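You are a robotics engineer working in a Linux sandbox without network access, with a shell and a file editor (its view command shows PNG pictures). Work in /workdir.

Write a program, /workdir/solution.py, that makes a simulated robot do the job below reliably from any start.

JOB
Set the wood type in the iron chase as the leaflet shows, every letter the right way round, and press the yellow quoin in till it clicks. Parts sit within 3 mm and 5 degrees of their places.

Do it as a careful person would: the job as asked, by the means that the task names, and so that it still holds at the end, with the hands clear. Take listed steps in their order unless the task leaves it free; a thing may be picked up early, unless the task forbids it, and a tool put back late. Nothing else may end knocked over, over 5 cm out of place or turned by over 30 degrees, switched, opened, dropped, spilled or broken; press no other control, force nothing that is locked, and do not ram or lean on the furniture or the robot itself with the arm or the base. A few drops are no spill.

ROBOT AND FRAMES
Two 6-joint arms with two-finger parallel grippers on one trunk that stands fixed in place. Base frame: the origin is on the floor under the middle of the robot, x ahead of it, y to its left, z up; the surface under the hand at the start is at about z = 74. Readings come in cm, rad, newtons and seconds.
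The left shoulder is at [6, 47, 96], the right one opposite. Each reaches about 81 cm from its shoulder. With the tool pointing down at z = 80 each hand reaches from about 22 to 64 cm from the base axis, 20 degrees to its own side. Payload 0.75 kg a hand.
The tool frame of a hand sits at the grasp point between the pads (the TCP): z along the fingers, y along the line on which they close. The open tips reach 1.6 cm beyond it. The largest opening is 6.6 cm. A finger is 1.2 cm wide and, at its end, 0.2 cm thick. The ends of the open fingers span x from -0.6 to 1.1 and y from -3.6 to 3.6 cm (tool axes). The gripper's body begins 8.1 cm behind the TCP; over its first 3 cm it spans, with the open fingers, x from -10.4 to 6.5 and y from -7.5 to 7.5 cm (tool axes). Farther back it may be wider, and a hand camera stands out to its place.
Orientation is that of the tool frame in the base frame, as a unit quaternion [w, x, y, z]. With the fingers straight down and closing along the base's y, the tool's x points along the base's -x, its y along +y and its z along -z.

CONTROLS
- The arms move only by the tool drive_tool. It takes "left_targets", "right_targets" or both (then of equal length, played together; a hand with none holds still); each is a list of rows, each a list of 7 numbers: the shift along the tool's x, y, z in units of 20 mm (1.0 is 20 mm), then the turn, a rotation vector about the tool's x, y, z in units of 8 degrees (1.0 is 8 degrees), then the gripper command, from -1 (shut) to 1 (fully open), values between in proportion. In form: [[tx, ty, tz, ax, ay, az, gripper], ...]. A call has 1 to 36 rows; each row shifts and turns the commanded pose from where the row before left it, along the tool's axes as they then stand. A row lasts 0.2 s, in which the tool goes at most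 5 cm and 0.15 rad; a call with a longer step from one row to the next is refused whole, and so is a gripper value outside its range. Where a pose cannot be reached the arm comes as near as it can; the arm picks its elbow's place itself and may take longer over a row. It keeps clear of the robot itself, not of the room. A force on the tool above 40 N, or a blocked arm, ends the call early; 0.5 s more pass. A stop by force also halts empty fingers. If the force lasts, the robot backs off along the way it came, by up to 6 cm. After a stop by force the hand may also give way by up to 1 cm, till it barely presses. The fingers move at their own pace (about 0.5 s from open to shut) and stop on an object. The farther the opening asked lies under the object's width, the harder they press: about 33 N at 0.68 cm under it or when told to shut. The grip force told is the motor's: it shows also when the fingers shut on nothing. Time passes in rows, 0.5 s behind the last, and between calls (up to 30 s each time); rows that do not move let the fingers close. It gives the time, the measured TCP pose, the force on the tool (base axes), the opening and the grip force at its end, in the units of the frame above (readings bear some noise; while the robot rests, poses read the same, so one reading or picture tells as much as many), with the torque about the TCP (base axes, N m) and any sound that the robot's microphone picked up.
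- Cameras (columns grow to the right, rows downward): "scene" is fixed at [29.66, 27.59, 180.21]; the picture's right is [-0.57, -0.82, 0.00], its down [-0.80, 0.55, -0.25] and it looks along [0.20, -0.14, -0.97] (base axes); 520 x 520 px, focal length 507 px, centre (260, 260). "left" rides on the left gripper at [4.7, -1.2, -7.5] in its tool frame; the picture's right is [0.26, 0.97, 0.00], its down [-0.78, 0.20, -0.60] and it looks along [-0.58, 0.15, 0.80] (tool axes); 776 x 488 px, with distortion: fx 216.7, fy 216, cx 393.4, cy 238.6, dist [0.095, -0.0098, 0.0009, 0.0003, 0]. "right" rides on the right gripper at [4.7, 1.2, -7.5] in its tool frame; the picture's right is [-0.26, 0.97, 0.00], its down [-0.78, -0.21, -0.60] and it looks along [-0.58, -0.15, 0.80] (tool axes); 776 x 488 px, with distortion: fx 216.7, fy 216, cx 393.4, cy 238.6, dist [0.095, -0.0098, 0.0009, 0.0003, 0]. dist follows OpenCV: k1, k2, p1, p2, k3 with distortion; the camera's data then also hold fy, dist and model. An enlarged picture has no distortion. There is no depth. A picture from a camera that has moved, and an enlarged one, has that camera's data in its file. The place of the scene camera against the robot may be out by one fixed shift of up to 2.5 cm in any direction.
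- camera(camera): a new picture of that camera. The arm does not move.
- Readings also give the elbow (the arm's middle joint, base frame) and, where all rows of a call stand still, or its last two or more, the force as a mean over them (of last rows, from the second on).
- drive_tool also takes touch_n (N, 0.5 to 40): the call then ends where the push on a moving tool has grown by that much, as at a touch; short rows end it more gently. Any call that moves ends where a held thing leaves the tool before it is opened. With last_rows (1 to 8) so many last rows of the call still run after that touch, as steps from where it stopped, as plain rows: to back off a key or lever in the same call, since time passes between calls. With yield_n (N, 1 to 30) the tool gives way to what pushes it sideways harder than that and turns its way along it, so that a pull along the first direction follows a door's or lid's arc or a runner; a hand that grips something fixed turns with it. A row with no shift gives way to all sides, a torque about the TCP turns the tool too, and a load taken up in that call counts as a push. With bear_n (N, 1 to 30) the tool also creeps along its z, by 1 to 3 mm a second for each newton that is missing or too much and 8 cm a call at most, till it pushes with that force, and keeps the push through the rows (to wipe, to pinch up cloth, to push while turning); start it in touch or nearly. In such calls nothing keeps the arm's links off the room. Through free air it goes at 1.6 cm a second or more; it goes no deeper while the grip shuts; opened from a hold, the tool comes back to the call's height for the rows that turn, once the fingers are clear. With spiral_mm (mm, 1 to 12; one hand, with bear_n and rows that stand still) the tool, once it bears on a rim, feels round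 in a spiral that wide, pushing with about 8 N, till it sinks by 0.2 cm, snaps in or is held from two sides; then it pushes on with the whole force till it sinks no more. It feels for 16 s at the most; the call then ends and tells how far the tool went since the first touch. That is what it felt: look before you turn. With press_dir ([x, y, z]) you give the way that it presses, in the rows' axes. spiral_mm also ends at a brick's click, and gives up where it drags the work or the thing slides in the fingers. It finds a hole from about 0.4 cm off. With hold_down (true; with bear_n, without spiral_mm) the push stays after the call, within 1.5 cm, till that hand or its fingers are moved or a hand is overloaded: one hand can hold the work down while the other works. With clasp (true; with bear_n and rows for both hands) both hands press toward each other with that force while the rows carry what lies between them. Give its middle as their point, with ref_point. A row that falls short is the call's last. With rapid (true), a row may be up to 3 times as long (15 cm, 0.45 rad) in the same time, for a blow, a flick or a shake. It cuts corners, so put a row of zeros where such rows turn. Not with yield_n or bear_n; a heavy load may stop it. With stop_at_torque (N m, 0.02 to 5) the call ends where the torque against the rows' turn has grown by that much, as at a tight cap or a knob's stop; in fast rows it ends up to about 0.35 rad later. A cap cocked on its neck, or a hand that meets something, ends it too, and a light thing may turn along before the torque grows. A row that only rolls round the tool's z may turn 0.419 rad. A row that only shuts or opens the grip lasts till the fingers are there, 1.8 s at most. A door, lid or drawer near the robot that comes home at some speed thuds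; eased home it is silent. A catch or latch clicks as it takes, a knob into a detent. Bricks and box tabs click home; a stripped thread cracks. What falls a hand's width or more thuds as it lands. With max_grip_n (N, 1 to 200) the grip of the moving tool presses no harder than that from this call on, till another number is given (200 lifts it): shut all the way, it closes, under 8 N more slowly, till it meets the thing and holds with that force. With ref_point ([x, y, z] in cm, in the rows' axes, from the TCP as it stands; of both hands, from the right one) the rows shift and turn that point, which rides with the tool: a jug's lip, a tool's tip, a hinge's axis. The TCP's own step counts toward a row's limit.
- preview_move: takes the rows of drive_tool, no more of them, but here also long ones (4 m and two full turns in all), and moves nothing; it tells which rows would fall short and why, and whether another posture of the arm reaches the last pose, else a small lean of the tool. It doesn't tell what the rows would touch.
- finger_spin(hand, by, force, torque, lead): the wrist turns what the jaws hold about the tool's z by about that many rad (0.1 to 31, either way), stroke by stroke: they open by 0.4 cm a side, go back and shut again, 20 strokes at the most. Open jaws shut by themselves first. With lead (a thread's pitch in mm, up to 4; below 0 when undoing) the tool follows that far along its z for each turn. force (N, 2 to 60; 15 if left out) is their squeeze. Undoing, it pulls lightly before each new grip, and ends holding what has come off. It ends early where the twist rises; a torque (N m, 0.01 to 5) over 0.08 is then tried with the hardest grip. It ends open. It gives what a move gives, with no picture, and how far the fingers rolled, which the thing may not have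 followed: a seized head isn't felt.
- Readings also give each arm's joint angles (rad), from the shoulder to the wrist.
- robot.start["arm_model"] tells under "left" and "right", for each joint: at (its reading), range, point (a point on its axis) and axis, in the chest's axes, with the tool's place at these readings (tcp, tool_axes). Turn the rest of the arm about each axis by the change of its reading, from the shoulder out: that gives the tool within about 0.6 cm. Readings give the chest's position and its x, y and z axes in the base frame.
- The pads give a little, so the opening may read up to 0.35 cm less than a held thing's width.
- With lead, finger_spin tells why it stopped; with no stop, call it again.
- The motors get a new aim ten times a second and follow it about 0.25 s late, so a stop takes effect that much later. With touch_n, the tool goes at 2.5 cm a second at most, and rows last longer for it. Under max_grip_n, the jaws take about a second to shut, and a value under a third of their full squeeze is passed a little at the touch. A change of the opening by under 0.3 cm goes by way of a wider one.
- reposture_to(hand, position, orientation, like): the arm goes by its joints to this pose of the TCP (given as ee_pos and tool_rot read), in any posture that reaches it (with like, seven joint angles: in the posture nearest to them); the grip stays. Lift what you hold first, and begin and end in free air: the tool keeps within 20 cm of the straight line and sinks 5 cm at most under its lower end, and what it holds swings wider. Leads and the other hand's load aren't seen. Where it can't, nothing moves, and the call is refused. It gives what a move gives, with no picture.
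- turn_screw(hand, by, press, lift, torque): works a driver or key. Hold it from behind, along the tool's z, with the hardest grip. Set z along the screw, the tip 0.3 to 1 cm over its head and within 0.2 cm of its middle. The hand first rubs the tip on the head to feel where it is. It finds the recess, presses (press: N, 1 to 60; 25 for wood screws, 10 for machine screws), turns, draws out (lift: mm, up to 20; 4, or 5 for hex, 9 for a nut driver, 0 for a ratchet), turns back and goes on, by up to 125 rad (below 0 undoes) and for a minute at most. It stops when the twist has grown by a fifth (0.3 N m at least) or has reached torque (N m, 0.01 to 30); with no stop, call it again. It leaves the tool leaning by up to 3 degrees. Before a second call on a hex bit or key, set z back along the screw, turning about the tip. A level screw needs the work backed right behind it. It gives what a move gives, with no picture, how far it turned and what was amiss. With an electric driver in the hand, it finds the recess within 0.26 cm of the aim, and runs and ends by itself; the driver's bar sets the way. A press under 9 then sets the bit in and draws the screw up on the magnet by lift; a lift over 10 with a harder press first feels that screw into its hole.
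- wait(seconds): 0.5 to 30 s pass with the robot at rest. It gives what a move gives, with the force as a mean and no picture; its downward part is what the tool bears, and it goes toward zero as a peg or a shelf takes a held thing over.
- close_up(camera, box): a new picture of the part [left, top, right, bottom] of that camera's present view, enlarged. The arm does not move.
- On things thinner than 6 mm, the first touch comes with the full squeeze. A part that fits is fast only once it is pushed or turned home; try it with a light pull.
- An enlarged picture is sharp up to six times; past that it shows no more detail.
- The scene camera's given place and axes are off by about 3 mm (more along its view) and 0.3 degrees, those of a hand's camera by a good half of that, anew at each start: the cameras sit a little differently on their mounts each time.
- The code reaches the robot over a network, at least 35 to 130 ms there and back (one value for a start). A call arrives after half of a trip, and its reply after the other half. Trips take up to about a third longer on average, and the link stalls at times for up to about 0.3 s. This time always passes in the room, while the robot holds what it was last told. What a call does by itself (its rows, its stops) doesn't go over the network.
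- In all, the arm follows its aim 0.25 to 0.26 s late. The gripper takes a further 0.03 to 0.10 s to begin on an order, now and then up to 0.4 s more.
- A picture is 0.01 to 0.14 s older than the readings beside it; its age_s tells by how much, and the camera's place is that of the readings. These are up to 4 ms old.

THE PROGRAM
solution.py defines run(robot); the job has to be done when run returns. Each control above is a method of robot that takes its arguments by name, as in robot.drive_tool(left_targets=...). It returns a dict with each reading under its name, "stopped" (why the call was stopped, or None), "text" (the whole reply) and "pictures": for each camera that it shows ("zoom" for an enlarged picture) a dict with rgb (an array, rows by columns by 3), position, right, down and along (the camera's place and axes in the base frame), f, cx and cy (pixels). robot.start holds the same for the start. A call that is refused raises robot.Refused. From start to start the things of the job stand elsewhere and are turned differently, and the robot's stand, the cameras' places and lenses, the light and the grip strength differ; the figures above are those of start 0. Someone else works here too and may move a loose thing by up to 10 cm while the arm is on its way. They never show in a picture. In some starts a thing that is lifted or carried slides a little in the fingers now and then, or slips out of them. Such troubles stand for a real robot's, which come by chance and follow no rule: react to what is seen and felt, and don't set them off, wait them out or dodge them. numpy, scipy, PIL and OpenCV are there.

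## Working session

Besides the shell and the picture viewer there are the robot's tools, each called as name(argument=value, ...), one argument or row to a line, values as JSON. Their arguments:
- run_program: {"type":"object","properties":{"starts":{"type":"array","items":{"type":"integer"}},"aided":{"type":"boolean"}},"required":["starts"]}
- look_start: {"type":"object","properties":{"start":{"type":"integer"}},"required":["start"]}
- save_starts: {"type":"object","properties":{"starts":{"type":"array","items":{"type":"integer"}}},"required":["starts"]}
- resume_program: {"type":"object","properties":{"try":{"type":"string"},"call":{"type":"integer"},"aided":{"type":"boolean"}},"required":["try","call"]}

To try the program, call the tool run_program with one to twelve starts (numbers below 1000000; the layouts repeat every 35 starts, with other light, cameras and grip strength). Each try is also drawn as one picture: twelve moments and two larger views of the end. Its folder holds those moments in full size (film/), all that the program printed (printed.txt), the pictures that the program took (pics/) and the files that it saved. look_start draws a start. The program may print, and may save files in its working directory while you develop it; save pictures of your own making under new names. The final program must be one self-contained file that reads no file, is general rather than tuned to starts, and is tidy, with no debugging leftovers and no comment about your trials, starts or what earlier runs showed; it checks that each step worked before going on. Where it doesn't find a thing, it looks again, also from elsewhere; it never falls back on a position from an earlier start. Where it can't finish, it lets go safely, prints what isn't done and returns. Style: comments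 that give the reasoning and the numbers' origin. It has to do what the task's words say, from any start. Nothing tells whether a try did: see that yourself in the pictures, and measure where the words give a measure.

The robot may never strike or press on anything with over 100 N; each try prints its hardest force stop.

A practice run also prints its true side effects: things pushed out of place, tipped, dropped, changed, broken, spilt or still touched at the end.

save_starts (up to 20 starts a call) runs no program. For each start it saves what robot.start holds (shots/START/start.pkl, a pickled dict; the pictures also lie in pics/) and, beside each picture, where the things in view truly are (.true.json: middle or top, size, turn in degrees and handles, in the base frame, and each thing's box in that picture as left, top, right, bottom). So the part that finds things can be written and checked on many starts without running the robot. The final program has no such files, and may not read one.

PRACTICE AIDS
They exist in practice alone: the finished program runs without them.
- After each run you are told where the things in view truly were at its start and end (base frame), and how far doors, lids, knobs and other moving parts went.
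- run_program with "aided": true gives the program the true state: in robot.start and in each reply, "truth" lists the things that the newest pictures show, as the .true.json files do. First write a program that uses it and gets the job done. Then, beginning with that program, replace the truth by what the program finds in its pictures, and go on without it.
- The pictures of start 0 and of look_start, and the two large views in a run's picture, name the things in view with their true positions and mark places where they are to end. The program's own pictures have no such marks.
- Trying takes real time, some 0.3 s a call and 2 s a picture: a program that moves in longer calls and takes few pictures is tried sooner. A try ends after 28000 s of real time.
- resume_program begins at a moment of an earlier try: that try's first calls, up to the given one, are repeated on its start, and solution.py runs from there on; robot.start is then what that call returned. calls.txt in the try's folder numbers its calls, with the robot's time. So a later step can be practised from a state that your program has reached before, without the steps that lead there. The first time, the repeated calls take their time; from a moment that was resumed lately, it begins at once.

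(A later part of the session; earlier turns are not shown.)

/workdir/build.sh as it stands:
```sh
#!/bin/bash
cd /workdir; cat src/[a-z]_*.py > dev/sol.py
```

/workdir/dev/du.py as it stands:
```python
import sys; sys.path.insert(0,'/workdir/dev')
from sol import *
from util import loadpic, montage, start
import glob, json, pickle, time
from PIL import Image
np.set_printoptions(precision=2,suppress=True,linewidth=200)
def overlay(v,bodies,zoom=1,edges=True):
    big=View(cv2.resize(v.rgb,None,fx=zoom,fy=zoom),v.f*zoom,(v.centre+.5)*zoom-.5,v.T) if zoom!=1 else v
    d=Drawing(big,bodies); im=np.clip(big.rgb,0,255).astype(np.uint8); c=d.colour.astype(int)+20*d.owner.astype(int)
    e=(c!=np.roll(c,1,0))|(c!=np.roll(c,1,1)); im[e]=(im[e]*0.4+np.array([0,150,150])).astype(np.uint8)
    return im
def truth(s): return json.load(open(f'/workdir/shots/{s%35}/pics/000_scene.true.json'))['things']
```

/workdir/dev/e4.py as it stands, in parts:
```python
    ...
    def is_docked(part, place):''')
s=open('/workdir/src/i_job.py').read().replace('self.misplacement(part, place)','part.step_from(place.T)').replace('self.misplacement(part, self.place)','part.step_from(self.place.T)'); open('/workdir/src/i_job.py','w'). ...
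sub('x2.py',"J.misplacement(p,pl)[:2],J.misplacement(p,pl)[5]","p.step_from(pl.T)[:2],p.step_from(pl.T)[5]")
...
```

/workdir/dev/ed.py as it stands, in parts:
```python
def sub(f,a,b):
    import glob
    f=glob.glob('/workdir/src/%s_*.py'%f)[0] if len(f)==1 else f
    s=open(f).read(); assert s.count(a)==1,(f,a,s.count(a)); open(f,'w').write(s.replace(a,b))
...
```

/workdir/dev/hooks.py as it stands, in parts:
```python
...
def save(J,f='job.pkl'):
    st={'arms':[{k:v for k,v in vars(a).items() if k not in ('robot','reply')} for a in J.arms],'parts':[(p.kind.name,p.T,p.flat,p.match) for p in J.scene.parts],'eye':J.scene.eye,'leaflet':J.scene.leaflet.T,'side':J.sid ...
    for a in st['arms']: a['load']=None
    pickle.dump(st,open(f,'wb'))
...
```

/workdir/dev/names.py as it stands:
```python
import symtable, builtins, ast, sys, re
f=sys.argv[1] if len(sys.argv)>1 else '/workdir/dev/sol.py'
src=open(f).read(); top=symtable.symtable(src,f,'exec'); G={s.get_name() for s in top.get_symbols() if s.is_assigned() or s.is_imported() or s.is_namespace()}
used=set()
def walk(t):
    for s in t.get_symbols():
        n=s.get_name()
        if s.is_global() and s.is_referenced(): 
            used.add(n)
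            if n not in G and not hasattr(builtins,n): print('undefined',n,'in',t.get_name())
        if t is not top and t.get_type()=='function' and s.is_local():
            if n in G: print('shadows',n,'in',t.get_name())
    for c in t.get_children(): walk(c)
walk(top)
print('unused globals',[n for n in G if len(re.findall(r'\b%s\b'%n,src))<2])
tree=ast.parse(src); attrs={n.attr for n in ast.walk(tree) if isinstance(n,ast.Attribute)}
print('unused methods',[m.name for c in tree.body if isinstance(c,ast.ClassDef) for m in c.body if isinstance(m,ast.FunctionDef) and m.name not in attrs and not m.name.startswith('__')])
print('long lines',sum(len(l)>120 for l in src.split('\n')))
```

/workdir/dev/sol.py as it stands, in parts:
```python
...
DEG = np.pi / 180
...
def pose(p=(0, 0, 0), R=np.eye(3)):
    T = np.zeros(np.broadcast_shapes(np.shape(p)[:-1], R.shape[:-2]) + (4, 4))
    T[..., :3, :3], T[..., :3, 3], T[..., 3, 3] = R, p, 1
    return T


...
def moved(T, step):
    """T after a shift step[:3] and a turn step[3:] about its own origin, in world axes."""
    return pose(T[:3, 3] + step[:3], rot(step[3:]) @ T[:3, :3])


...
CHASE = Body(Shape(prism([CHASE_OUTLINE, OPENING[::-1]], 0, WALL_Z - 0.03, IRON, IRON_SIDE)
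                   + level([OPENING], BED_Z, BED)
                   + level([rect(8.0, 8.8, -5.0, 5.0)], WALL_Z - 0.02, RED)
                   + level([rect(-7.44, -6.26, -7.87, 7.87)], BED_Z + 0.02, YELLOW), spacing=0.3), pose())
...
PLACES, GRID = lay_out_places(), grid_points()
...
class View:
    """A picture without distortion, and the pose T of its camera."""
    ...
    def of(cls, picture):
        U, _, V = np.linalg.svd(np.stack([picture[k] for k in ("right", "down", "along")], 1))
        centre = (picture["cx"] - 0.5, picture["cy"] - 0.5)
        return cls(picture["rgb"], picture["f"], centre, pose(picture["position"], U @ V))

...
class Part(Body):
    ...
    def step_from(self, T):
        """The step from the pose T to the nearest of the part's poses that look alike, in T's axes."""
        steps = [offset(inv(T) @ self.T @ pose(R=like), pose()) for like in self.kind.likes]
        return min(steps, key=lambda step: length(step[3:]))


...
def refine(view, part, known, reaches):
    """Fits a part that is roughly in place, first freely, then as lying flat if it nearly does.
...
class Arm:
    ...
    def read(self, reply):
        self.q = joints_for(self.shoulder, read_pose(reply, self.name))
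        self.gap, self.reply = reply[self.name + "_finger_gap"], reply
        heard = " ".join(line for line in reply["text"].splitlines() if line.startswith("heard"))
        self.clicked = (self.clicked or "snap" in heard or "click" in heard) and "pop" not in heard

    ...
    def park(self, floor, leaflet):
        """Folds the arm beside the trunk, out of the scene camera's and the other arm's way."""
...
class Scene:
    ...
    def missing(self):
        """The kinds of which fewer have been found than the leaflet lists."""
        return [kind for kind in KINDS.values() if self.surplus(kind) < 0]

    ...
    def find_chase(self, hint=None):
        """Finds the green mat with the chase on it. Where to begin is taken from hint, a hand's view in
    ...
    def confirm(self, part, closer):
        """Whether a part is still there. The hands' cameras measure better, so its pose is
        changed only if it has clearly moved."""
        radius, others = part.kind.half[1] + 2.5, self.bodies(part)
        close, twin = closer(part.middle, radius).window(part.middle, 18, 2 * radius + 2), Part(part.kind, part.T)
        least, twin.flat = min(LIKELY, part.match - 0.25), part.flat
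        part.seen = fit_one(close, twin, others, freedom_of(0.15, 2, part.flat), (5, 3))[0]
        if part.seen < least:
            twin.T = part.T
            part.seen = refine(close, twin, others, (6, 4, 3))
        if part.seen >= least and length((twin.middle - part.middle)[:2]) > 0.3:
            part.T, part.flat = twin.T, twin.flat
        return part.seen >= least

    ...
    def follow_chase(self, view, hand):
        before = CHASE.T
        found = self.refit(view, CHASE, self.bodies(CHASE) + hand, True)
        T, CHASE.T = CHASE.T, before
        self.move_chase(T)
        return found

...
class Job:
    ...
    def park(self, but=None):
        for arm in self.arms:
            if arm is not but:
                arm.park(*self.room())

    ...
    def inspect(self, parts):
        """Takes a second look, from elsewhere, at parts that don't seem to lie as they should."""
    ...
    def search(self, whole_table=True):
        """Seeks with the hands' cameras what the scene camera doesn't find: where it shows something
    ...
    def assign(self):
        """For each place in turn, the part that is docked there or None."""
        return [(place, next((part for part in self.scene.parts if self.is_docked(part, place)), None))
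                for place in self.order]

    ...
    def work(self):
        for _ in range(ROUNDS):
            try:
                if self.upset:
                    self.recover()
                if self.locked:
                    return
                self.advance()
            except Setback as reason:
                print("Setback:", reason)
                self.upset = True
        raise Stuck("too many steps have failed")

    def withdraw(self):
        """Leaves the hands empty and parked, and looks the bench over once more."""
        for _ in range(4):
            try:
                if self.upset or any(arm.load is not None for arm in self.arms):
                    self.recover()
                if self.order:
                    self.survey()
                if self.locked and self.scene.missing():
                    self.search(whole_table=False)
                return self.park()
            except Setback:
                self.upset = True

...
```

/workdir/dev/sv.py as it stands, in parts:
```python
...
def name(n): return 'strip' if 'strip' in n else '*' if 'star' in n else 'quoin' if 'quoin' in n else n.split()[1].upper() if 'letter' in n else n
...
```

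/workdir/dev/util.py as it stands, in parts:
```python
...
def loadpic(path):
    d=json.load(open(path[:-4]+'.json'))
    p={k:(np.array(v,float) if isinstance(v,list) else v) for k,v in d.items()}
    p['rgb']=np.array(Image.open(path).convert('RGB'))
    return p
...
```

```bash
cd /workdir; cat dev/x2.py; cat dev/hooks.py | head -150; ls runs/036_start232/pics | tail -8
```

```text
from hooks import *
import random
wrap(Scene,'reread',lambda r,S,v,p,o:r is not p and log('REREAD',ps(p),p.seen,'->',ps(r),r.seen))
def final(J):
    log('FINAL',' '.join('%s%s'%(pl.kind.name[:2],'-' if p is None else '(%.2f %.2f %.1f)'%(*p.step_from(pl.T)[:2],p.step_from(pl.T)[5]/DEG)) for pl,p in J.assign()))
    print('calls',CALLS[0],'rounds',RN[0],'cpu %.0f'%time.process_time(),'chase',np.r_[CHASE.T[:2,3],rotvec(CHASE.T[:3,:3])[2]/DEG],[e for e in EVENTS if 'heard' in e])
wrap(Job,'report',lambda r,J:final(J))
RN=[0]; wrap(Job,'advance',before=lambda J:RN.__setitem__(0,RN[0]+1))
def inject(seed,n):
    rnd=random.Random(seed); when=set(rnd.sample(range(1,20),n)); count=[0]; follow=Arm.follow; take=Job.take; armed=[False]
    def take2(J,r):
        a=take(J,r); count[0]+=1; armed[0]=count[0] in when; return a
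    def follow2(a,path,*k,**kw):
        if armed[0] and a.load is not None and len(path)>4:
            armed[0]=False; cut=len(path) if rnd.random()<.4 else rnd.randint(len(path)//3,len(path))
            follow(a,path[:cut]); a.bodies(); log('INJECT drop',ps(a.load)); a.grip(a.gap+1); a.grip(0); raise Setback('injected drop of '+a.load.kind.name)
        return follow(a,path,*k,**kw)
    Job.take=take2; Arm.follow=follow2
def run(robot):
    cfg=json.load(open('/workdir/dev/cfg.json')); sol.ROUNDS=cfg.get('n',70); s=int(os.getcwd().split('start')[-1])
    if s in cfg.get('drop',[]): inject(s,cfg.get('drops',3))
    sol.run(Counting(robot))
from du import *
import sol, os
T0=time.time()
LOG=open('log.txt','w',buffering=1) if '/runs/' in os.getcwd() else sys.stdout
def log(*a): print('%4.0f'%(time.time()-T0),*a,file=LOG)
N=[0]
def wrap(cls,name,after=None,before=None):
    f=getattr(cls,name); static=isinstance(cls.__dict__.get(name),staticmethod)
    def g(*a,**k):
        if before: before(*a,**k)
        r=f(*a,**k)
        if after: after(r,*a,**k)
        return r
    setattr(cls,name,staticmethod(g) if static else g)
def ps(p): return '%s(%.2f %.2f %.2f y%.1f t%.1f%s)'%(p.kind.name[:2],*p.middle,np.arctan2(p.T[1,0],p.T[0,0])/DEG,np.arccos(np.clip(p.T[2,2],-1,1))/DEG,'' if p.flat else '~')
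def after_look(r,S,arm,*subj):
    v,ok=r; hand=arm.bodies()[:2]; N[0]+=1; subj=[p for p in subj if p is not CHASE]
    sl=arm.camera_slopes(); sp=np.sqrt(np.diag(sl@arm.doubt@sl.T))
    d=offset(v.T,arm._exp)
    log('look',N[0],arm.name[0],'ok' if ok else 'NO','%.2f/%d %.2f/%d'%tuple(LAST[0]),'ch',np.r_[CHASE.T[:2,3],rotvec(CHASE.T[:3,:3])[2]/DEG],'corr %.2f %.2f'%(length(d[:3]),length(d[3:])/DEG),*['%s %.2f%s'%(ps(p),p.seen,'' if p in S.parts else ' LOST') for p in list(subj)+[arm.load]*(arm.load is not None)])
    os.makedirs('ov',exist_ok=True); Image.fromarray(overlay(v,S.bodies()+hand)).save('ov/%03d.jpg'%N[0],quality=80)
def after_photo(v,arm): arm._exp=v.T.copy()
LAST=[(0,0,0,0)]
_fit=sol.fit
def fit2(view,bodies,freedom,reaches,carried=()):
    r=_fit(view,bodies,freedom,reaches,carried)
    if view in freedom: LAST[0]=(*r[0].get(BENCH,(0,0)),*r[0].get(CHASE,(0,0)))
    return r
sol.fit=fit2
wrap(Scene,'look',after_look); wrap(Arm,'photograph',after_photo)
wrap(Scene,'find_chase',lambda r,S,*a:log('chase',None if r is None else (inv(r)[:3,3],rotvec(r[:3,:3])/DEG),LAST[0]))
wrap(Scene,'survey',lambda r,S:log('survey',len(S.parts),'missing',[k.name for k in S.missing()],' '.join('%s:%d/%d'%(p.kind.name[:2],p.match*100,p.seen*100) for p in S.parts)) or log('  poses',*map(ps,S.parts)))
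wrap(Scene,'forget',lambda r,S,p:log('FORGET',ps(p),p.seen))
wrap(Scene,'find_fingers',lambda r,S,a,v:log('fingers',a.errors[18:21]))
def lean(T): return np.arccos(-T[2,2])/DEG
def tr(name,fmt=lambda *a,**k:''):
    f=getattr(Job,name)
    def g(J,*a,**k):
        log('>',name,fmt(J,*a,**k),'#%d'%CALLS[0])
        try: return f(J,*a,**k)
        except (Setback,Stuck) as e:
            if not hasattr(e,'told'): e.told=1; log('!!',type(e).__name__,e,'#%d'%CALLS[0]); EVENTS.append(str(e)[:60])
            raise
    setattr(Job,name,g)
CALLS=[0]; EVENTS=[]
class Counting:
    def __init__(s,r): s.r=r; s.start=r.start; s.Refused=r.Refused
    def __getattr__(s,n):
        f=getattr(s.r,n)
        def g(**k):
            r=f(**k); CALLS[0]+=1
            for l in r['text'].split('\n'):
                if any(w in l.lower() for w in ('sound','click','thud','heard')): log('SOUND',l); EVENTS.append(l[:40])
            return r
        return g
tr('take',lambda J,r:ps(r.part)); tr('put',lambda J,r,a,p:p and p.kind.name); tr('recover'); tr('push',lambda J,p,t,w,at:(ps(p),at)); tr('lock'); tr('search'); tr('inspect',lambda J,p:[x.kind.name for x in p]); tr('put_back'); tr('calibrate',lambda J,a:a.name); tr('fetch',lambda J,p,pl,l:(p.kind.name,bool(pl)))
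wrap(Job,'lower',lambda r,J,a,T,p:log('  lower',a.name[0],'lean %.0f elbow %.2f'%(lean(T),a.q[2]),r))
wrap(Arm,'grip',lambda r,a,o:log('  grip %.2f gap %.2f'%(o,a.gap)))
def after_slide(r,a,T,stride=0,force=NO_FORCE,free=True,**k):
    if not free:
        p=a.seat[:3,3] if a.load is not None else TIP
        log('  slide',force,apply(a.tool,p),'miss',apply(a.tool,p)-apply(T,p),offset(a.tool,T)[3:]/DEG)
wrap(Arm,'slide',after_slide)
def after_load(r,S,v,a,o):
    d=offset(a.seat,a._seat); log('  seat',d[:3],d[3:]/DEG,'y %.2f'%a.seat[1,3])
wrap(Scene,'follow_load',after_load,lambda S,v,a,o:setattr(a,'_seat',a.seat))
wrap(Route,'grasp',lambda r,R:log('  grasp cost %.1f'%r[0],r[1].name[0],'w',r[3],'tip',apply(r[2],TIP),'lean %.0f'%lean(R.part.T@r[2])))
wrap(Route,'way_down',lambda r,R,a,f:log('  way',f,r and len(r),r and r[0][0][:3,3],r and r[-1][0][:3,3]))
def save(J,f='job.pkl'):
    st={'arms':[{k:v for k,v in vars(a).items() if k not in ('robot','reply')} for a in J.arms],'parts':[(p.kind.name,p.T,p.flat,p.match) for p in J.scene.parts],'eye':J.scene.eye,'leaflet':J.scene.leaflet.T,'side':J.side,'chase':CHASE.T,'calls':CALLS[0]}
    for a in st['arms']: a['load']=None
    pickle.dump(st,open(f,'wb'))
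def restore(J,f):
    st=pickle.load(open(f,'rb'))
    for a,d in zip(J.arms,st['arms']): vars(a).update(d)
    for k,T,fl,m in st['parts']: p=Part(KINDS[k],T); p.flat=fl; p.match=m; J.scene.parts.append(p)
    J.scene.eye=st['eye']; J.scene.leaflet=Leaflet(st['leaflet']); J.side=st['side']; CHASE.T=st.get('chase',pose()); CALLS[0]=st['calls']
    J.order=sorted(PLACES, key=lambda place: (place.step, -J.side * place.T[1, 3]))
def snap(J):
    if not J.order: return
    os.makedirs('st',exist_ok=True); save(J,'st/%d.pkl'%CALLS[0])
wrap(Job,'advance',before=snap)
JL=open('joints.txt','w',buffering=1) if '/runs/' in os.getcwd() else sys.stdout
def before_follow(a,path,force=NO_FORCE,free=True,**k): a._q0=a.q.copy()
def after_follow(r,a,path,force=NO_FORCE,free=True,**k):
    if length(force)>3: log('  press',force,apply(a.tool,TIP),a.reply[a.name+'_wrist_force'])
    I=lambda v:np.int32(np.round(np.array(v)*1000)); aim=joints_for(a.shoulder,a.ordered)
    print('#%d'%CALLS[0],a.name[0],'F' if free else 'c','q',a.q,'d',I(path[-1]-a._q0),'res',I(a.q-path[-1]),'q-aim',I(a.q-aim),'sag',I(a.lag[:,0]),'w',I(a.lag[:,1]),file=JL)
    DATA.append((a.name,free,np.array(force),a._q0,np.array(path),a.q.copy(),aim,a.load is not None,a.reply[a.name+'_wrist_force']))
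DATA=[]
wrap(Arm,'follow',after_follow,before_follow)
import atexit
if '/runs/' in os.getcwd(): atexit.register(lambda:pickle.dump(DATA,open('moves.pkl','wb')))
604_zoom.json
604_zoom.png
612_scene.json
612_scene.png
613_zoom.json
613_zoom.png
614_zoom.json
614_zoom.png
```

```bash
cd /workdir; python3 - <<'E'
from PIL import Image
import glob
fs=sorted(glob.glob('runs/036_start232/pics/*.png'))[-3:]
print(fs)
ims=[Image.open(f).convert('RGB') for f in fs]
print([i.size for i in ims])
W=sum(i.size[0] for i in ims); H=max(i.size[1] for i in ims)
o=Image.new('RGB',(W,H)); x=0
for i in ims: o.paste(i,(x,0)); x+=i.size[0]
o.save('/tmp/b.png')
E
```

```text
['runs/036_start232/pics/612_scene.png', 'runs/036_start232/pics/613_zoom.png', 'runs/036_start232/pics/614_zoom.png']
[(520, 520), (520, 520), (520, 520)]
```

View /tmp/b.png

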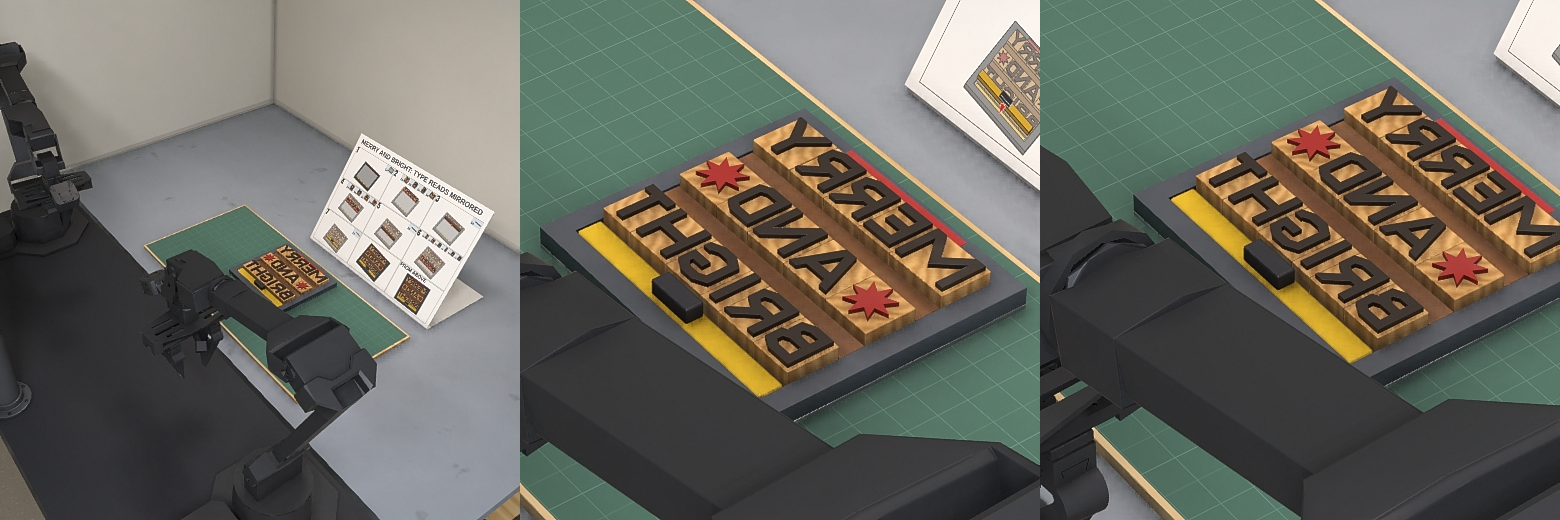

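```bash
cd /workdir; cat dev/du.py; cat dev/fake.py; sed -n 575,830p solution.py
```

```text
import sys; sys.path.insert(0,'/workdir/dev')
from sol import *
from util import loadpic, montage, start
import glob, json, pickle, time
from PIL import Image
np.set_printoptions(precision=2,suppress=True,linewidth=200)
def overlay(v,bodies,zoom=1,edges=True):
    big=View(cv2.resize(v.rgb,None,fx=zoom,fy=zoom),v.f*zoom,(v.centre+.5)*zoom-.5,v.T) if zoom!=1 else v
    d=Drawing(big,bodies); im=np.clip(big.rgb,0,255).astype(np.uint8); c=d.colour.astype(int)+20*d.owner.astype(int)
    e=(c!=np.roll(c,1,0))|(c!=np.roll(c,1,1)); im[e]=(im[e]*0.4+np.array([0,150,150])).astype(np.uint8)
    return im
def truth(s): return json.load(open(f'/workdir/shots/{s%35}/pics/000_scene.true.json'))['things']
from hooks import *
class Fake:
    """replays scene pictures of a run: zooms are pieced together from the recorded ones"""
    def __init__(s,d,lo=0,hi=None,which=-1):
        sc=[f for f in sorted(glob.glob(d+'/pics/*scene.png')) if hi is None or int(f.split('/')[-1][:3])<=hi]
        s.plain=loadpic(sc[which]); s.n=0
        s.tiles=[q for f in sorted(glob.glob(d+'/pics/*zoom.png')) if lo<=int(f.split('/')[-1][:3])<=(hi or 9999) for q in [loadpic(f)] if q['position'][2]>140]
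        s.tiles.sort(key=lambda q:q['f'])
    def camera(s,camera): return {'pictures':{'scene':s.plain}}
    def close_up(s,camera,box):
        s.n+=1; k=520/(box[2]-box[0]); P=dict(s.plain); P['f']=s.plain['f']*k; P['cx']=(s.plain['cx']-box[0])*k; P['cy']=(s.plain['cy']-box[1])*k
        v=View.of(P); rays=np.dstack([*np.meshgrid((np.arange(520)-v.centre[0])/v.f,(np.arange(520)-v.centre[1])/v.f),np.ones((520,520))]); W=apply(v.T,rays*100)
        out=None
        for q in [s.plain]+s.tiles:
            u=View.of(q); im=sample(u.rgb,u.pixels(W)); out=im if out is None else np.where(u.shows(W,0)[...,None],im,out)
        P['rgb']=np.uint8(np.clip(out,0,255)); return {'pictures':{'zoom':P}}
if __name__=='__main__':
    for d in sys.argv[1:]:
        R=Fake(d); S=Scene(R); S.find_chase(); log0=[]
        S.survey(); print(R.n)
    return Edges(BENCH, GRID[0][use], normals, uv + (summit(ridge, best) - reach - 1)[:, None] * normals, found)


UNSEEN = (0.0, 0)


def fit(view, bodies, freedom, reaches, carried=()):
    """Moves what freedom names (bodies, and the view itself with the bodies it carries) till drawing
    and picture agree. freedom gives each one's expected error as a step. Returns for each body in
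    sight the share of its edge points that match and their number, and the movers' covariances."""
    movers = list(freedom)
    starts, seats = [mover.T for mover in movers], [inv(view.T) @ body.T for body in carried]
    prior = 1 / np.concatenate([freedom[mover] for mover in movers]) ** 2
    for reach in reaches:
        drawing = Drawing(view, bodies)
        sought = [body for body in bodies if body in freedom or view in freedom and body is BENCH]
        edges = [find_edges(view, drawing, body, reach) for body in sought]
        if view in freedom and reach <= 5:
            edges.append(find_grid(view, drawing, reach))
        edges = [e for e in edges if e is not None]
        for cut in np.maximum(1.6, 1.3 * reach * 0.65 ** np.arange(4)):
            normal = np.diag(prior)
            pull = -prior * np.concatenate([offset(m.T, T) for m, T in zip(movers, starts)])
            for e in edges:
                error, by_body, by_camera = e.misfit(view)
                # Neighbouring points err alike, so each counts as if it were 1.5 pixels out.
                weight = e.found * np.clip(1 - (error / cut) ** 2, 0, None) ** 2 / 1.5 ** 2
                moving = [(movers.index(m), J) for m, J in ((e.body, by_body), (view, by_camera)) if m in freedom]
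                columns = np.concatenate([6 * k + np.arange(6) for k, _ in moving])
                J = np.hstack([J for _, J in moving])
                normal[np.ix_(columns, columns)] += J.T @ (J * weight[:, None])
                pull[columns] -= J.T @ (weight * error)
            for mover, step in zip(movers, np.linalg.solve(normal, pull).reshape(-1, 6)):
                mover.T = moved(mover.T, step)
        for body, seat in zip(carried, seats):
            body.T = view.T @ seat
    matches = {}
    for e in edges:
        matches[e.body] = np.r_[matches.get(e.body, []), e.matches(view)]
    covariance = np.linalg.inv(normal)
    return ({body: (m.mean(), len(m)) for body, m in matches.items()},
            {m: covariance[6 * k:6 * k + 6, 6 * k:6 * k + 6] for k, m in enumerate(movers)})


def fit_one(view, body, others, freedom, reaches):
    """Moves one body alone. Returns the share of its edge points that match, and their number."""
    return fit(view, others + [body], {body: freedom}, reaches)[0].get(body, UNSEEN)


def freedom_of(shift, turn, flat=False):
    """Expected errors of a pose in cm and degrees; a flat thing only slides and spins."""
    if flat:
        return np.array([shift, shift, 0.003, 1e-3, 1e-3, turn * DEG])
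    return np.array([shift] * 3 + [turn * DEG] * 3)


def aim_view(view, bodies, carried, expected):
    """Brings a view that may be centimetres and degrees out near enough for its edges to be sought. Edges
    look much alike, so this goes by the hues of whole areas, in a small copy of the picture."""
    small = View(cv2.resize(view.rgb, None, fx=0.25, fy=0.25, interpolation=cv2.INTER_AREA),
                 view.f / 4, (view.centre - 1.5) / 4, view.T)
    clear = cv2.dilate(np.uint8(Drawing(small, carried).owner >= 0), np.ones((5, 5), np.uint8)) == 0
    grid = np.dstack(np.meshgrid(np.arange(small.width), np.arange(small.height)))
    rays = np.dstack([(grid - small.centre) / small.f, np.ones(clear.shape)])

    def compare(blur):
        """The places that should show, and the picture's and the drawing's hues there."""
        drawing = Drawing(small, bodies)
        points = apply(small.T, rays / drawing.near[..., None])
        use = clear & (np.abs(points[..., 0] + 4) < 21) & (np.abs(points[..., 1]) < 45)     # short of the leaflet
        share = cv2.GaussianBlur(np.float32(use), (0, 0), blur)[..., None] + 1e-6
        seen, drawn = (cv2.GaussianBlur(hue[..., :2] * use[..., None], (0, 0), blur) / share
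                       for hue in (small.hue, HUES[drawing.colour]))
        return use, points, seen - seen[use].mean(0), drawn - drawn[use].mean(0)

    def settle(T):
        small.T = T
        for blur in (9, 7, 5, 4, 3, 2.5, 2, 1.5, 1.2):
            use, points, seen, drawn = compare(blur)
            slopes = np.stack(np.gradient((seen + drawn) / 2, axis=(1, 0)), -1)[use].reshape(-1, 2)
            points, error = np.repeat(points[use], 2, 0), (seen - drawn)[use].ravel()
            J = Edges(BENCH, points, slopes, 0, None).misfit(small)[2]
            weight = 1 / (0.1 ** 2 + error ** 2) / (4 * blur ** 2)
            step = np.linalg.solve(J.T @ (J * weight[:, None]) + np.diag(expected ** -2.0),
                                   -J.T @ (weight * error) - offset(small.T, view.T) / expected ** 2)
            small.T = moved(small.T, 1.3 * step)
        return (seen * drawn)[use].sum() / np.sqrt((seen[use] ** 2).sum() * (drawn[use] ** 2).sum()), small.T

    best = settle(view.T)
    for turn in (EX, -EX, EY, -EY):
        if best[0] < 0.9:
            best = max(best, settle(view.T @ pose(R=rot(8 * DEG * turn))), key=lambda result: result[0])
    for body in carried:
        body.T = best[1] @ inv(view.T) @ body.T
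    view.T = best[1]
    return best[0]

# ======================================================================================
# Finding parts whose place isn't known.
# ======================================================================================

AREA = (-26, 34, -66, 66)   # the table from its near edge on, as far as the arms reach
WARM = (RIM, YELLOW, WOOD, BROWN)


class Part(Body):
    def __init__(self, kind, T):
        super().__init__(kind.shape, T)
        self.kind, self.flat, self.pushes = kind, False, 0
        self.failed = []        # the holds on it that didn't work
        self.by_hand = False    # whether a hand's camera has seen it, which outweighs the scene camera
        self.checked = False    # whether it has had a second look since it was last moved
        # The shares of its edges and of its colour that matched when it was found, what that was worth
        # against other readings of the picture, and the share of edges at the last close look.
        self.match = self.purity = self.score = self.seen = 0.0

    @property
    def middle(self):
        return self.T[:3, 3]

    @property
    def upright(self):
        return self.T[2, 2] > 0.7

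    def distance(self, points):
        local = apply(inv(self.T), points)
        return np.min([box_distance(local - middle, half) for middle, half in self.kind.boxes], 0)

    def step_from(self, T):
        """The step from the pose T to the nearest of the part's poses that look alike, in T's axes."""
        steps = [offset(inv(T) @ self.T @ pose(R=like), pose()) for like in self.kind.likes]
        return min(steps, key=lambda step: length(step[3:]))


def likeness(view, drawing, colour, neighbourhood=None):
    """For each pixel, from 1 if it has the colour of a part's body to -1 if it hasn't. Sunlight and
    shade tint things as much as half the difference between wood and table, so the tint of the bare
    ground nearby is taken off."""
    tint = (view.hue - HUES[drawing.colour])[..., :2]
    bare = np.isin(drawing.colour, (TABLE, MAT, IRON, BED))
    usual = np.median(tint[bare], 0) if bare.any() else np.zeros(2)
    if neighbourhood:
        coded = np.uint8(np.clip(128 + 150 * np.where(bare[..., None], tint, usual), 0, 255))
        usual = (np.dstack([cv2.medianBlur(coded[..., k].copy(), neighbourhood | 1) for k in (0, 1)]) - 128.0) / 150
    red, yellow = np.moveaxis(view.hue[..., :2] - usual, -1, 0)
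    # The two add up to 0.45 (in glare) to 0.85 for wood, to 0.3 at most for ink and to less for the ground.
    # Yellow less red is over 0.6 for the quoin, about 0.1 for a strip and far below 0 for a star.
    low, high = {WOOD: (-0.45, np.inf), BROWN: (-0.45, 0.37), YELLOW: (0.37, np.inf)}[colour]
    margin = np.minimum(red + yellow - 0.33, np.minimum(yellow - red - low, high - yellow + red))
    return np.float32(np.clip(margin / 0.15, -1, 1))


def warmth(view, known, colour=WOOD, neighbourhood=None):
    """Likeness to a colour, which counts in a pixel's favour only if nothing known accounts for it."""
    drawing = Drawing(view, known)
    warm = likeness(view, drawing, colour, neighbourhood)
    explained = cv2.dilate(np.uint8(np.isin(drawing.colour, WARM + (RED, INK))), np.ones((3, 3), np.uint8)) > 0
    return np.float32(np.where(drawing.colour == HAND, 0, np.where(explained, np.minimum(warm, 0), warm)))


def shows_ink(view, part, others):
    """Whether a block that is taken to lie with a bare face up has something dark on that face.
    Its edges alone don't tell: they match those of any block of about its size."""
    if part.upright:
        return False
    drawing, axis = Drawing(view, others + [part]), np.abs(part.T[2, :3]).argmax()
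    grid = np.reshape(np.meshgrid(*[np.linspace(-0.8, 0.8, 12)] * 2), (2, -1)).T
    points = apply(part.T, np.insert(grid, axis, np.sign(part.T[2, axis]), 1) * part.kind.half)
    uv = view.pixels(points[view.shows(points)])
    uv = uv[drawing.at(uv)[0] == len(others)]
    # The leanest letter covers a third of its block.
    return len(uv) > 20 and (sample(likeness(view, drawing, WOOD), uv[None]) < 0.35).mean() > 0.18


def stencils(view, kind, poses):
    """For each pose, how much of each pixel would show the colour of the part's body."""
    # The rim round a letter is only 2 mm wide, so it is drawn three times as large and then reduced.
    box = 3 * view.pixels(apply(poses, SIGNS * kind.half)) + 1
    marks = [3 * view.pixels(apply(poses, np.c_[loop, np.full(len(loop), kind.corners[:, 2].max())])) + 1
             for loop in kind.marks]
    facing = ((view.T[:3, 3] - poses[:, :3, 3]) * poses[:, :3, 2]).sum(1) > kind.half[2]
    masks = []
    for k in range(len(poses)):
        mask = np.zeros((3 * view.height, 3 * view.width), np.float32)
        fill(mask, [cv2.convexHull(np.float32(box[k]))], 1)
        if marks and facing[k]:
            fill(mask, [loop[k] for loop in marks], 0)
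        masks.append(cv2.resize(mask, (view.width, view.height), interpolation=cv2.INTER_AREA))
    return np.array(masks)


def support(point, others, margin):
    """The height of what a point could rest on: the bench, or a part that is hardly higher than it."""
    height = ground(*point[:2], margin)
    for other in others:
        top = other.kind.top(other.T)
        if top < point[2] + 0.6 and other.distance(np.r_[point[:2], other.middle[2]]) < margin:
            height = max(height, top)
    return height


def let_rest(part, eye, others):
    """Slides a part along the line of sight, which one picture tells worst, till it rests."""
    for _ in range(2):
        corners = apply(part.T, part.kind.corners)
        lowest = corners[corners[:, 2].argmin()]
        if part.kind.long:
            # A picture from afar hardly shows a bar's slope either: it lies like a beam on the
            # two points, one on each side of its middle, that hold the middle highest.
            axis, steps = unit(part.T[:3, 1] * (1, 1, 0)), np.arange(0.1, part.kind.half[1], 0.4)
            back, front = (np.array([support(part.middle + side * s * axis, others, 0.3) for s in steps])
                           for side in (-1, 1))
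            slopes = (front - back[:, None]) / (steps + steps[:, None])
            heights = front - slopes * steps
            best = np.unravel_index(heights.argmax(), heights.shape)
            part.T = turned(part.T, turn_between(part.T[:3, 1], axis + slopes[best] * EZ), part.middle)
            part.flat = part.flat and abs(slopes[best]) < 0.01
            up = np.abs(part.T[2, :3]).argmax()
            drop = part.middle[2] - part.kind.half[up] - heights[best]
        elif part.flat:
            drop = lowest[2] - support(np.r_[part.middle[:2], lowest[2]], others, 0.3)
        else:
            drop = lowest[2] - support(lowest, others, -0.3)
        ray = part.middle - eye
        part.T = shifted(part.T, -ray * drop / ray[2])


def tilt_of(T):
    """The turn that would lay a part flat on the face that it is nearest to lying on."""
    axis = np.abs(T[2, :3]).argmax()
    return turn_between(T[:3, axis] * np.sign(T[2, axis]), EZ)


def refine(view, part, known, reaches):
    """Fits a part that is roughly in place, first freely, then as lying flat if it nearly does.
    Returns the share of its edge points that match."""
    others = [body for body in known if isinstance(body, Part)]
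    part.flat = length(tilt_of(part.T)) < DEG
    let_rest(part, view.T[:3, 3], others)
    fit_one(view, part, known, freedom_of(0.4, 12, part.kind.long), reaches)
    # A block that rests on the board's edge leans by 10 degrees at least.
    part.flat = length(tilt_of(part.T)) < 7 * DEG
    if part.flat:
        part.T = turned(part.T, tilt_of(part.T), part.middle)
    let_rest(part, view.T[:3, 3], others)
    freedom = freedom_of(0.3, 4, True) if part.flat else freedom_of(0.2, 3) * (1, 1, 0.1, 1, 1, 1)
    return fit_one(view, part, known, freedom, reaches[-2:])[0]


def coverage(view, warm, part):
    """How much unexplained colour a part would account for, in square cm, less what it would
    add wrongly; and that as a share of its own area."""
    mask = stencils(view, part.kind, part.T[None])[0] > 0.5
    gain = warm[mask].sum()
    return gain / view.scale(part.middle) ** 2, gain / max(np.abs(warm[mask]).sum(), 1)
```

```bash
cd /workdir/dev; cat > z1.py <<'E'
from du import *
import sol
d='/workdir/runs/036_start232/pics/'
class R:
    def __init__(s,l): s.l=list(l)
    def camera(s,camera): return {'pictures':{'scene':loadpic(d+s.l.pop(0)+'_scene.png')}}
    def close_up(s,camera,box): return {'pictures':{'zoom':loadpic(d+s.l.pop(0)+'_zoom.png')}}
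S=Scene(R(['006','007'])); S.find_chase()
v=View.of(loadpic(d+'613_zoom.png')); v.T=S.eye
v2=View.of(loadpic(d+'614_zoom.png')); v2.T=S.eye
rng=np.random.default_rng(0)
for trial in range(8):
    CHASE.T=pose()
    S.parts=[]
    for pl in PLACES:
        p=Part(pl.kind,moved(pl.T,np.r_[rng.normal(size=2)*0.07,0,0,0,rng.normal()*DEG])); p.flat=True; p.match=0.9; p.by_hand=True; S.parts.append(p)
    print('chase',S.follow_chase(v,[]),CHASE.T[:2,3])
    out=[]
    for p,pl in zip(S.parts,PLACES):
        T=p.T; ok=S.confirm(p,lambda a,b:v2 if trial%2 else v)
        out.append('%s%.2f%s%s'%(p.kind.name[:2],p.seen,'' if ok else '!', '' if p.T is T else ' MOVED '+str(p.step_from(pl.T))))
    print(*out)
E
python3 z1.py
```

```text
chase (np.float64(0.6358118361153262), 659) [ 0.15 -0.1 ]
Y0.69 R0.62 R0.68 E0.68 M0.68 st1.00 *0.97 D0.79 N0.69 A0.70 *0.94 st0.98 T0.64 H0.65 G0.71 I0.63 R0.64 B0.72 qu0.80
chase (np.float64(0.6402985074626866), 670) [ 0.15 -0.1 ]
Y0.71 R0.63 R0.72 E0.70 M0.64 st0.98 *0.96 D0.77 N0.73 A0.69 *0.95 st0.98 T0.61 H0.63 G0.68 I0.74 MOVED [-0.32 -0.68  0.4  -0.47  0.08  0.12] R0.63 B0.74 qu0.72
chase (np.float64(0.6383928571428571), 672) [ 0.15 -0.1 ]
Y0.68 R0.62 R0.64 E0.72 M0.68 st0.98 *0.97 D0.77 N0.69 A0.67 *0.95 st0.99 T0.59! H0.67 G0.73 I0.63 MOVED [-0.27 -0.76  0.46 -0.53  0.08  0.12] R0.65 B0.74 qu0.78
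chase (np.float64(0.6437125748502994), 668) [ 0.15 -0.1 ]
Y0.74 R0.60! R0.60 E0.69 M0.69 st0.96 *0.97 D0.71 N0.65 A0.68 *0.96 st0.99 T0.60 H0.63 G0.66 I0.69 MOVED [-0.35 -0.76  0.47 -0.52  0.09  0.14] R0.65 B0.72 qu0.75
chase (np.float64(0.6470588235294118), 663) [ 0.15 -0.1 ]
Y0.71 R0.61 R0.56! E0.73 M0.63 st0.95 *0.94 D0.70 N0.74 A0.65 *0.96 st1.00 T0.66 H0.65 G0.75 I0.78 MOVED [-0.16 -0.62  0.33 -0.49  0.05  0.06] R0.66 B0.77 qu0.79
chase (np.float64(0.6367781155015197), 658) [ 0.15 -0.1 ]
Y0.68 R0.62 R0.60 E0.67 M0.68 st0.96 *0.96 D0.70 N0.63 A0.67 *0.95 st0.99 T0.60! H0.62 G0.68 I0.69 MOVED [-0.33 -0.74  0.45 -0.49  0.1   0.14] R0.65 B0.72 qu0.77
chase (np.float64(0.6528189910979229), 674) [ 0.15 -0.1 ]
Y0.66 R0.65 R0.60 E0.71 M0.68 st0.95 *0.96 D0.68 N0.68 A0.71 *0.95 st1.00 T0.63 H0.63 G0.73 I0.68 MOVED [-0.25 -0.76  0.46 -0.53  0.08  0.13] R0.66 B0.77 qu0.78
chase (np.float64(0.6406015037593985), 665) [ 0.15 -0.1 ]
Y0.73 R0.66 R0.60 E0.76 M0.68 st0.96 *0.96 D0.76 N0.65 A0.65 *0.94 st0.86 T0.58! H0.59! G0.68 I0.64 R0.65 B0.74 qu0.77
```

```bash
cd /workdir/dev; cat ed.py; python3 - <<'E'
import re
def sub(f,a,b):
    p='/workdir/src/'+f; s=open(p).read(); assert s.count(a)==1,(f,s.count(a)); open(p,'w').write(s.replace(a,b))
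sub('g_scene.py','''        if part.seen < least:
            twin.T = part.T
            part.seen = refine(close, twin, others, (6, 4, 3))
''','''        if part.seen < least:
            # A wider search also finds wrong poses that look alike from here, so it has to match clearly better.
            least, twin.T = max(least, part.seen + 0.3 * part.by_hand), part.T
            part.seen = refine(close, twin, others, (6, 4, 3))
''')
sub('i_job.py','''                if self.locked and self.scene.missing():
                    self.search(whole_table=False)
                return self.park()
''','''                if self.locked:
                    docked = [part for _, part in self.assign()]
                    self.inspect([part for part in self.scene.parts if part not in docked])
                    self.search(whole_table=False)
                return self.park()
''')
E
cd /workdir; ./build.sh; cd dev; python3 z1.py; awk 'length>120' sol.py | wc -l
```

```text
def sub(f,a,b):
    import glob
    f=glob.glob('/workdir/src/%s_*.py'%f)[0] if len(f)==1 else f
    s=open(f).read(); assert s.count(a)==1,(f,a,s.count(a)); open(f,'w').write(s.replace(a,b))
def cut(f,a,b,new):
    """replaces from the start of a up to (not including) b"""
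    import glob
    f=glob.glob('/workdir/src/%s_*.py'%f)[0] if len(f)==1 else f
    s=open(f).read(); assert s.count(a)==1,(f,a,s.count(a)); i=s.index(a); j=s.index(b,i+1) if b else len(s); open(f,'w').write(s[:i]+new+s[j:])
chase (np.float64(0.6358118361153262), 659) [ 0.15 -0.1 ]
Y0.69 R0.62 R0.68 E0.68 M0.68 st1.00 *0.97 D0.79 N0.69 A0.70 *0.94 st0.98 T0.64 H0.65 G0.71 I0.63 R0.64 B0.72 qu0.80
chase (np.float64(0.6402985074626866), 670) [ 0.15 -0.1 ]
Y0.71 R0.63 R0.72 E0.70! M0.64 st0.98 *0.96 D0.77 N0.73 A0.69 *0.95 st0.98 T0.61 H0.63 G0.68 I0.74! R0.62 B0.74 qu0.77
chase (np.float64(0.6383928571428571), 672) [ 0.15 -0.1 ]
Y0.68 R0.62 R0.64 E0.72 M0.68 st0.98 *0.97 D0.77 N0.69 A0.67 *0.95 st0.99 T0.59! H0.67 G0.73 I0.63! R0.65 B0.74 qu0.79
chase (np.float64(0.6437125748502994), 668) [ 0.15 -0.1 ]
Y0.74 R0.60! R0.60! E0.69 M0.69 st0.96 *0.97 D0.71 N0.65 A0.68 *0.96 st0.99 T0.60 H0.63 G0.66 I0.69! R0.63 B0.72 qu0.77
chase (np.float64(0.6470588235294118), 663) [ 0.15 -0.1 ]
Y0.71 R0.61! R0.56! E0.73 M0.63 st0.95 *0.94 D0.70 N0.74 A0.65 *0.96 st1.00 T0.66 H0.65 G0.75 I0.78! R0.64 B0.77 qu0.79
chase (np.float64(0.6367781155015197), 658) [ 0.15 -0.1 ]
Y0.68 R0.62 R0.60 E0.67 M0.68 st0.96 *0.96 D0.70 N0.63 A0.67 *0.95 st0.99 T0.60! H0.62 G0.68 I0.69! R0.64 B0.72 qu0.78
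chase (np.float64(0.6528189910979229), 674) [ 0.15 -0.1 ]
Y0.66 R0.65 R0.60! E0.71 M0.68 st0.95 *0.96 D0.68 N0.68 A0.71 *0.95 st1.00 T0.63 H0.63 G0.73 I0.68! R0.65 B0.77 qu0.79
chase (np.float64(0.6406015037593985), 665) [ 0.15 -0.1 ]
Y0.73 R0.66 R0.60 E0.76 M0.68 st0.96 *0.96 D0.76 N0.65 A0.65 *0.94 st0.86 T0.58! H0.59! G0.68! I0.64 R0.65 B0.74 qu0.77
0
```

```bash
cd /workdir; cp dev/sol.py solution.py; md5sum solution.py; python3 dev/names.py 2>&1 | tail -5; diff dev/final_036.py solution.py
```

```text
6c9af1167b8f21b867179dfe42f0e043  solution.py
shadows kind in __init__
shadows kind in way_in
unused globals []
unused methods []
long lines 0
1415c1415,1416
<             twin.T = part.T
---
>             # A wider search also finds wrong poses that look alike from here, so it has to match clearly better.
>             least, twin.T = max(least, part.seen + 0.3 * part.by_hand), part.T
2418c2419,2421
<                 if self.locked and self.scene.missing():
---
>                 if self.locked:
>                     docked = [part for _, part in self.assign()]
>                     self.inspect([part for part in self.scene.parts if part not in docked])
```

run_program(
  starts=[232],
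)

```text
start 232: the program ran to its end; ended at 1670 s after 875 calls; force stops 1, the hardest at 40 N; side effects: none; picture: runs/037_start232/film.png
truly, at the start (base frame, cm): letter m block middle [54.8, -25.4, 76.1], turned -17.0 degrees; letter e block middle [49.6, -21.6, 76.1], turned 179.0 degrees; letter r block middle [61.4, 5.8, 75.6], turned -13.0 degrees; letter r block middle [37.6, -21.8, 76.1], turned -91.0 degrees; letter y block middle [65.4, 30.8, 75.2], turned -46.0 degrees; spacing strip middle [31.2, 32.7, 75.5], turned 73.0 degrees; star ornament middle [37.5, -10.5, 76.1], turned -82.0 degrees; letter a block middle [57.4, -16.8, 76.1], turned -12.0 degrees; letter n block middle [45.0, -7.7, 76.1], turned 28.0 degrees; letter d block middle [46.7, 45.2, 75.2], turned -158.0 degrees; star ornament middle [53.3, 31.8, 76.1], turned 79.0 degrees; spacing strip middle [31.0, -22.6, 75.5], turned -105.0 degrees; letter b block middle [47.5, 39.5, 75.6], turned -51.0 degrees; letter r block middle [52.2, -10.6, 76.1], turned 79.0 degrees; letter i block middle [39.7, 29.2, 76.1], turned 51.0 degrees; letter g block middle [40.3, 36.4, 76.1], turned -140.0 degrees
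truly, at the end (base frame, cm): letter m block middle [54.1, -0.7, 76.4], turned -90.0 degrees; letter e block middle [54.1, 2.8, 76.4], turned -90.0 degrees; letter r block middle [54.2, 5.7, 76.4], turned -90.0 degrees; letter r block middle [43.9, 1.5, 76.4], turned -90.0 degrees; letter y block middle [54.2, 11.9, 76.4], turned -90.0 degrees; spacing strip middle [51.6, 5.4, 75.8], turned 90.0 degrees; star ornament middle [49.0, -1.2, 76.4], turned -90.0 degrees; letter a block middle [49.0, 2.3, 76.4], turned -90.0 degrees; letter n block middle [49.1, 5.7, 76.4], turned 90.0 degrees; letter d block middle [49.1, 8.7, 76.4], turned -90.0 degrees; star ornament middle [49.1, 11.8, 76.4], turned 0.0 degrees; spacing strip middle [46.5, 5.3, 75.8], turned 90.0 degrees; letter b block middle [43.9, -1.4, 76.4], turned -90.0 degrees; letter r block middle [54.2, 8.7, 76.4], turned -90.0 degrees; letter i block middle [43.9, 3.8, 76.4], turned 90.0 degrees; letter g block middle [44.0, 6.2, 76.4], turned -90.0 degrees
Setback: stopped in row 7 (right hand): the force on the tool passed its limit at 40 N (the readings are from after the stop); the commanded pose is now the measured one
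Setback: R isn't where it was
Setback: stopped in row 7 (left hand): the held thing left the tool; the commanded pose is now the measured one
Setback: the fingers didn't get down beside R
Done: the type is set and the quoin has clicked.
```

View /workdir/runs/037_start232/film.png

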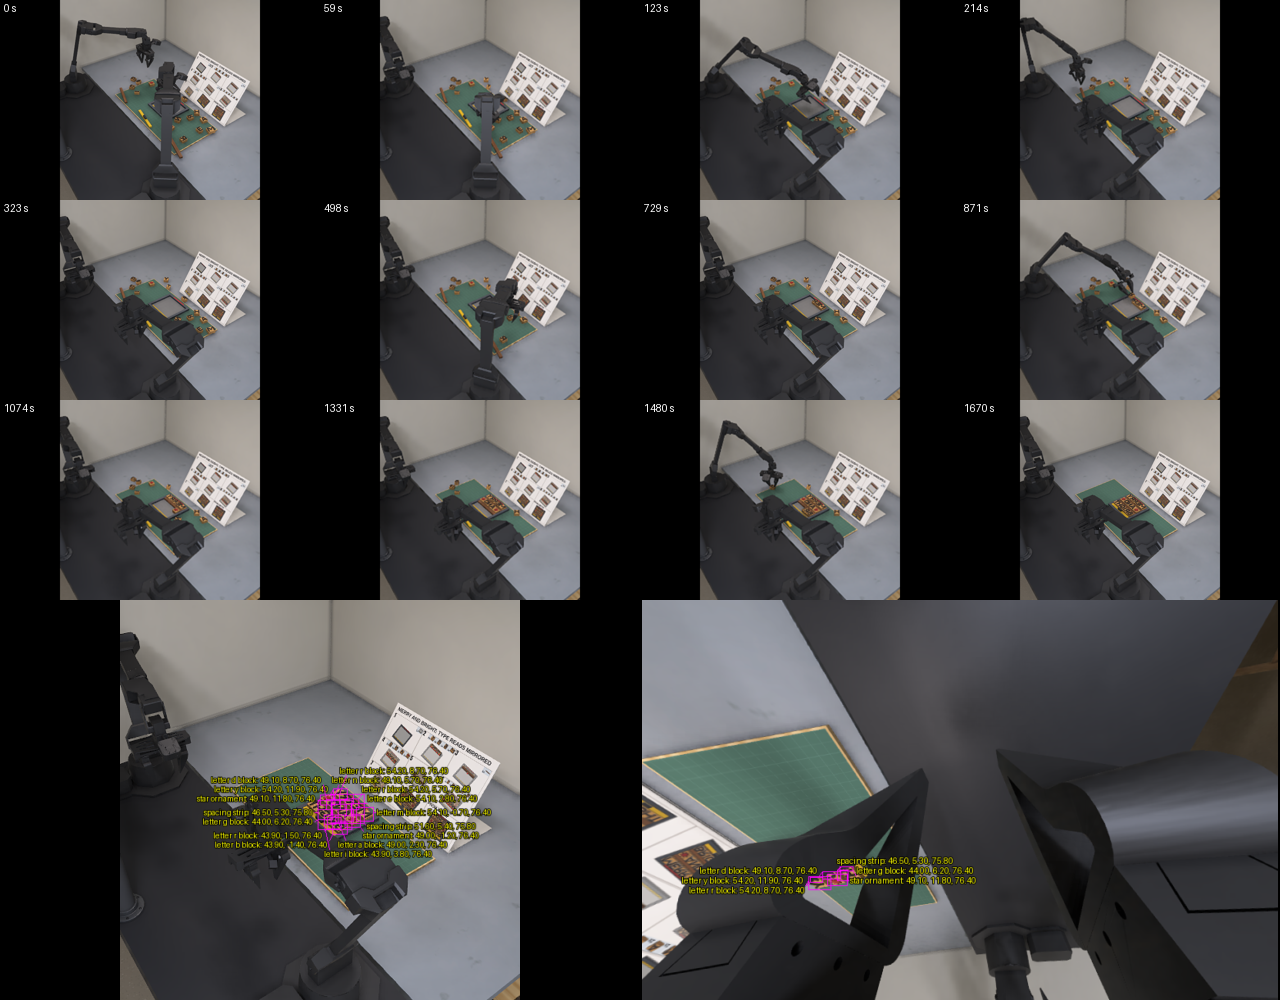

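```bash
cd /workdir/runs/037_start232; grep -n -v "drive_tool$\|close_up$\|camera$" calls.txt | head -20; grep -n camera calls.txt; ls; ls film; ls pics/*scene.png
```

```text
1:1 0.8 s reposture_to
3:3 5.2 s reposture_to
285:285 603.8 s reposture_to
345:345 697.7 s reposture_to
684:684 1323.3 s reposture_to
723:723 1398.0 s reposture_to
5:5 8.8 s camera
7:7 9.8 s camera
132:132 323.1 s camera
247:247 539.4 s camera
296:296 623.5 s camera
348:348 705.9 s camera
365:365 728.6 s camera
404:404 825.9 s camera
687:687 1331.1 s camera
726:726 1405.1 s camera
868:868 1647.0 s camera
calls.txt
film
film.png
pics
printed.txt
solution.py
00_0s.png
01_59s.png
02_123s.png
03_214s.png
04_323s.png
05_498s.png
06_729s.png
07_871s.png
08_1074s.png
09_1331s.png
10_1480s.png
11_1670s.png
pics/000_scene.png
pics/006_scene.png
pics/008_scene.png
pics/161_scene.png
pics/285_scene.png
pics/336_scene.png
pics/390_scene.png
pics/407_scene.png
pics/448_scene.png
pics/740_scene.png
pics/780_scene.png
pics/925_scene.png
```

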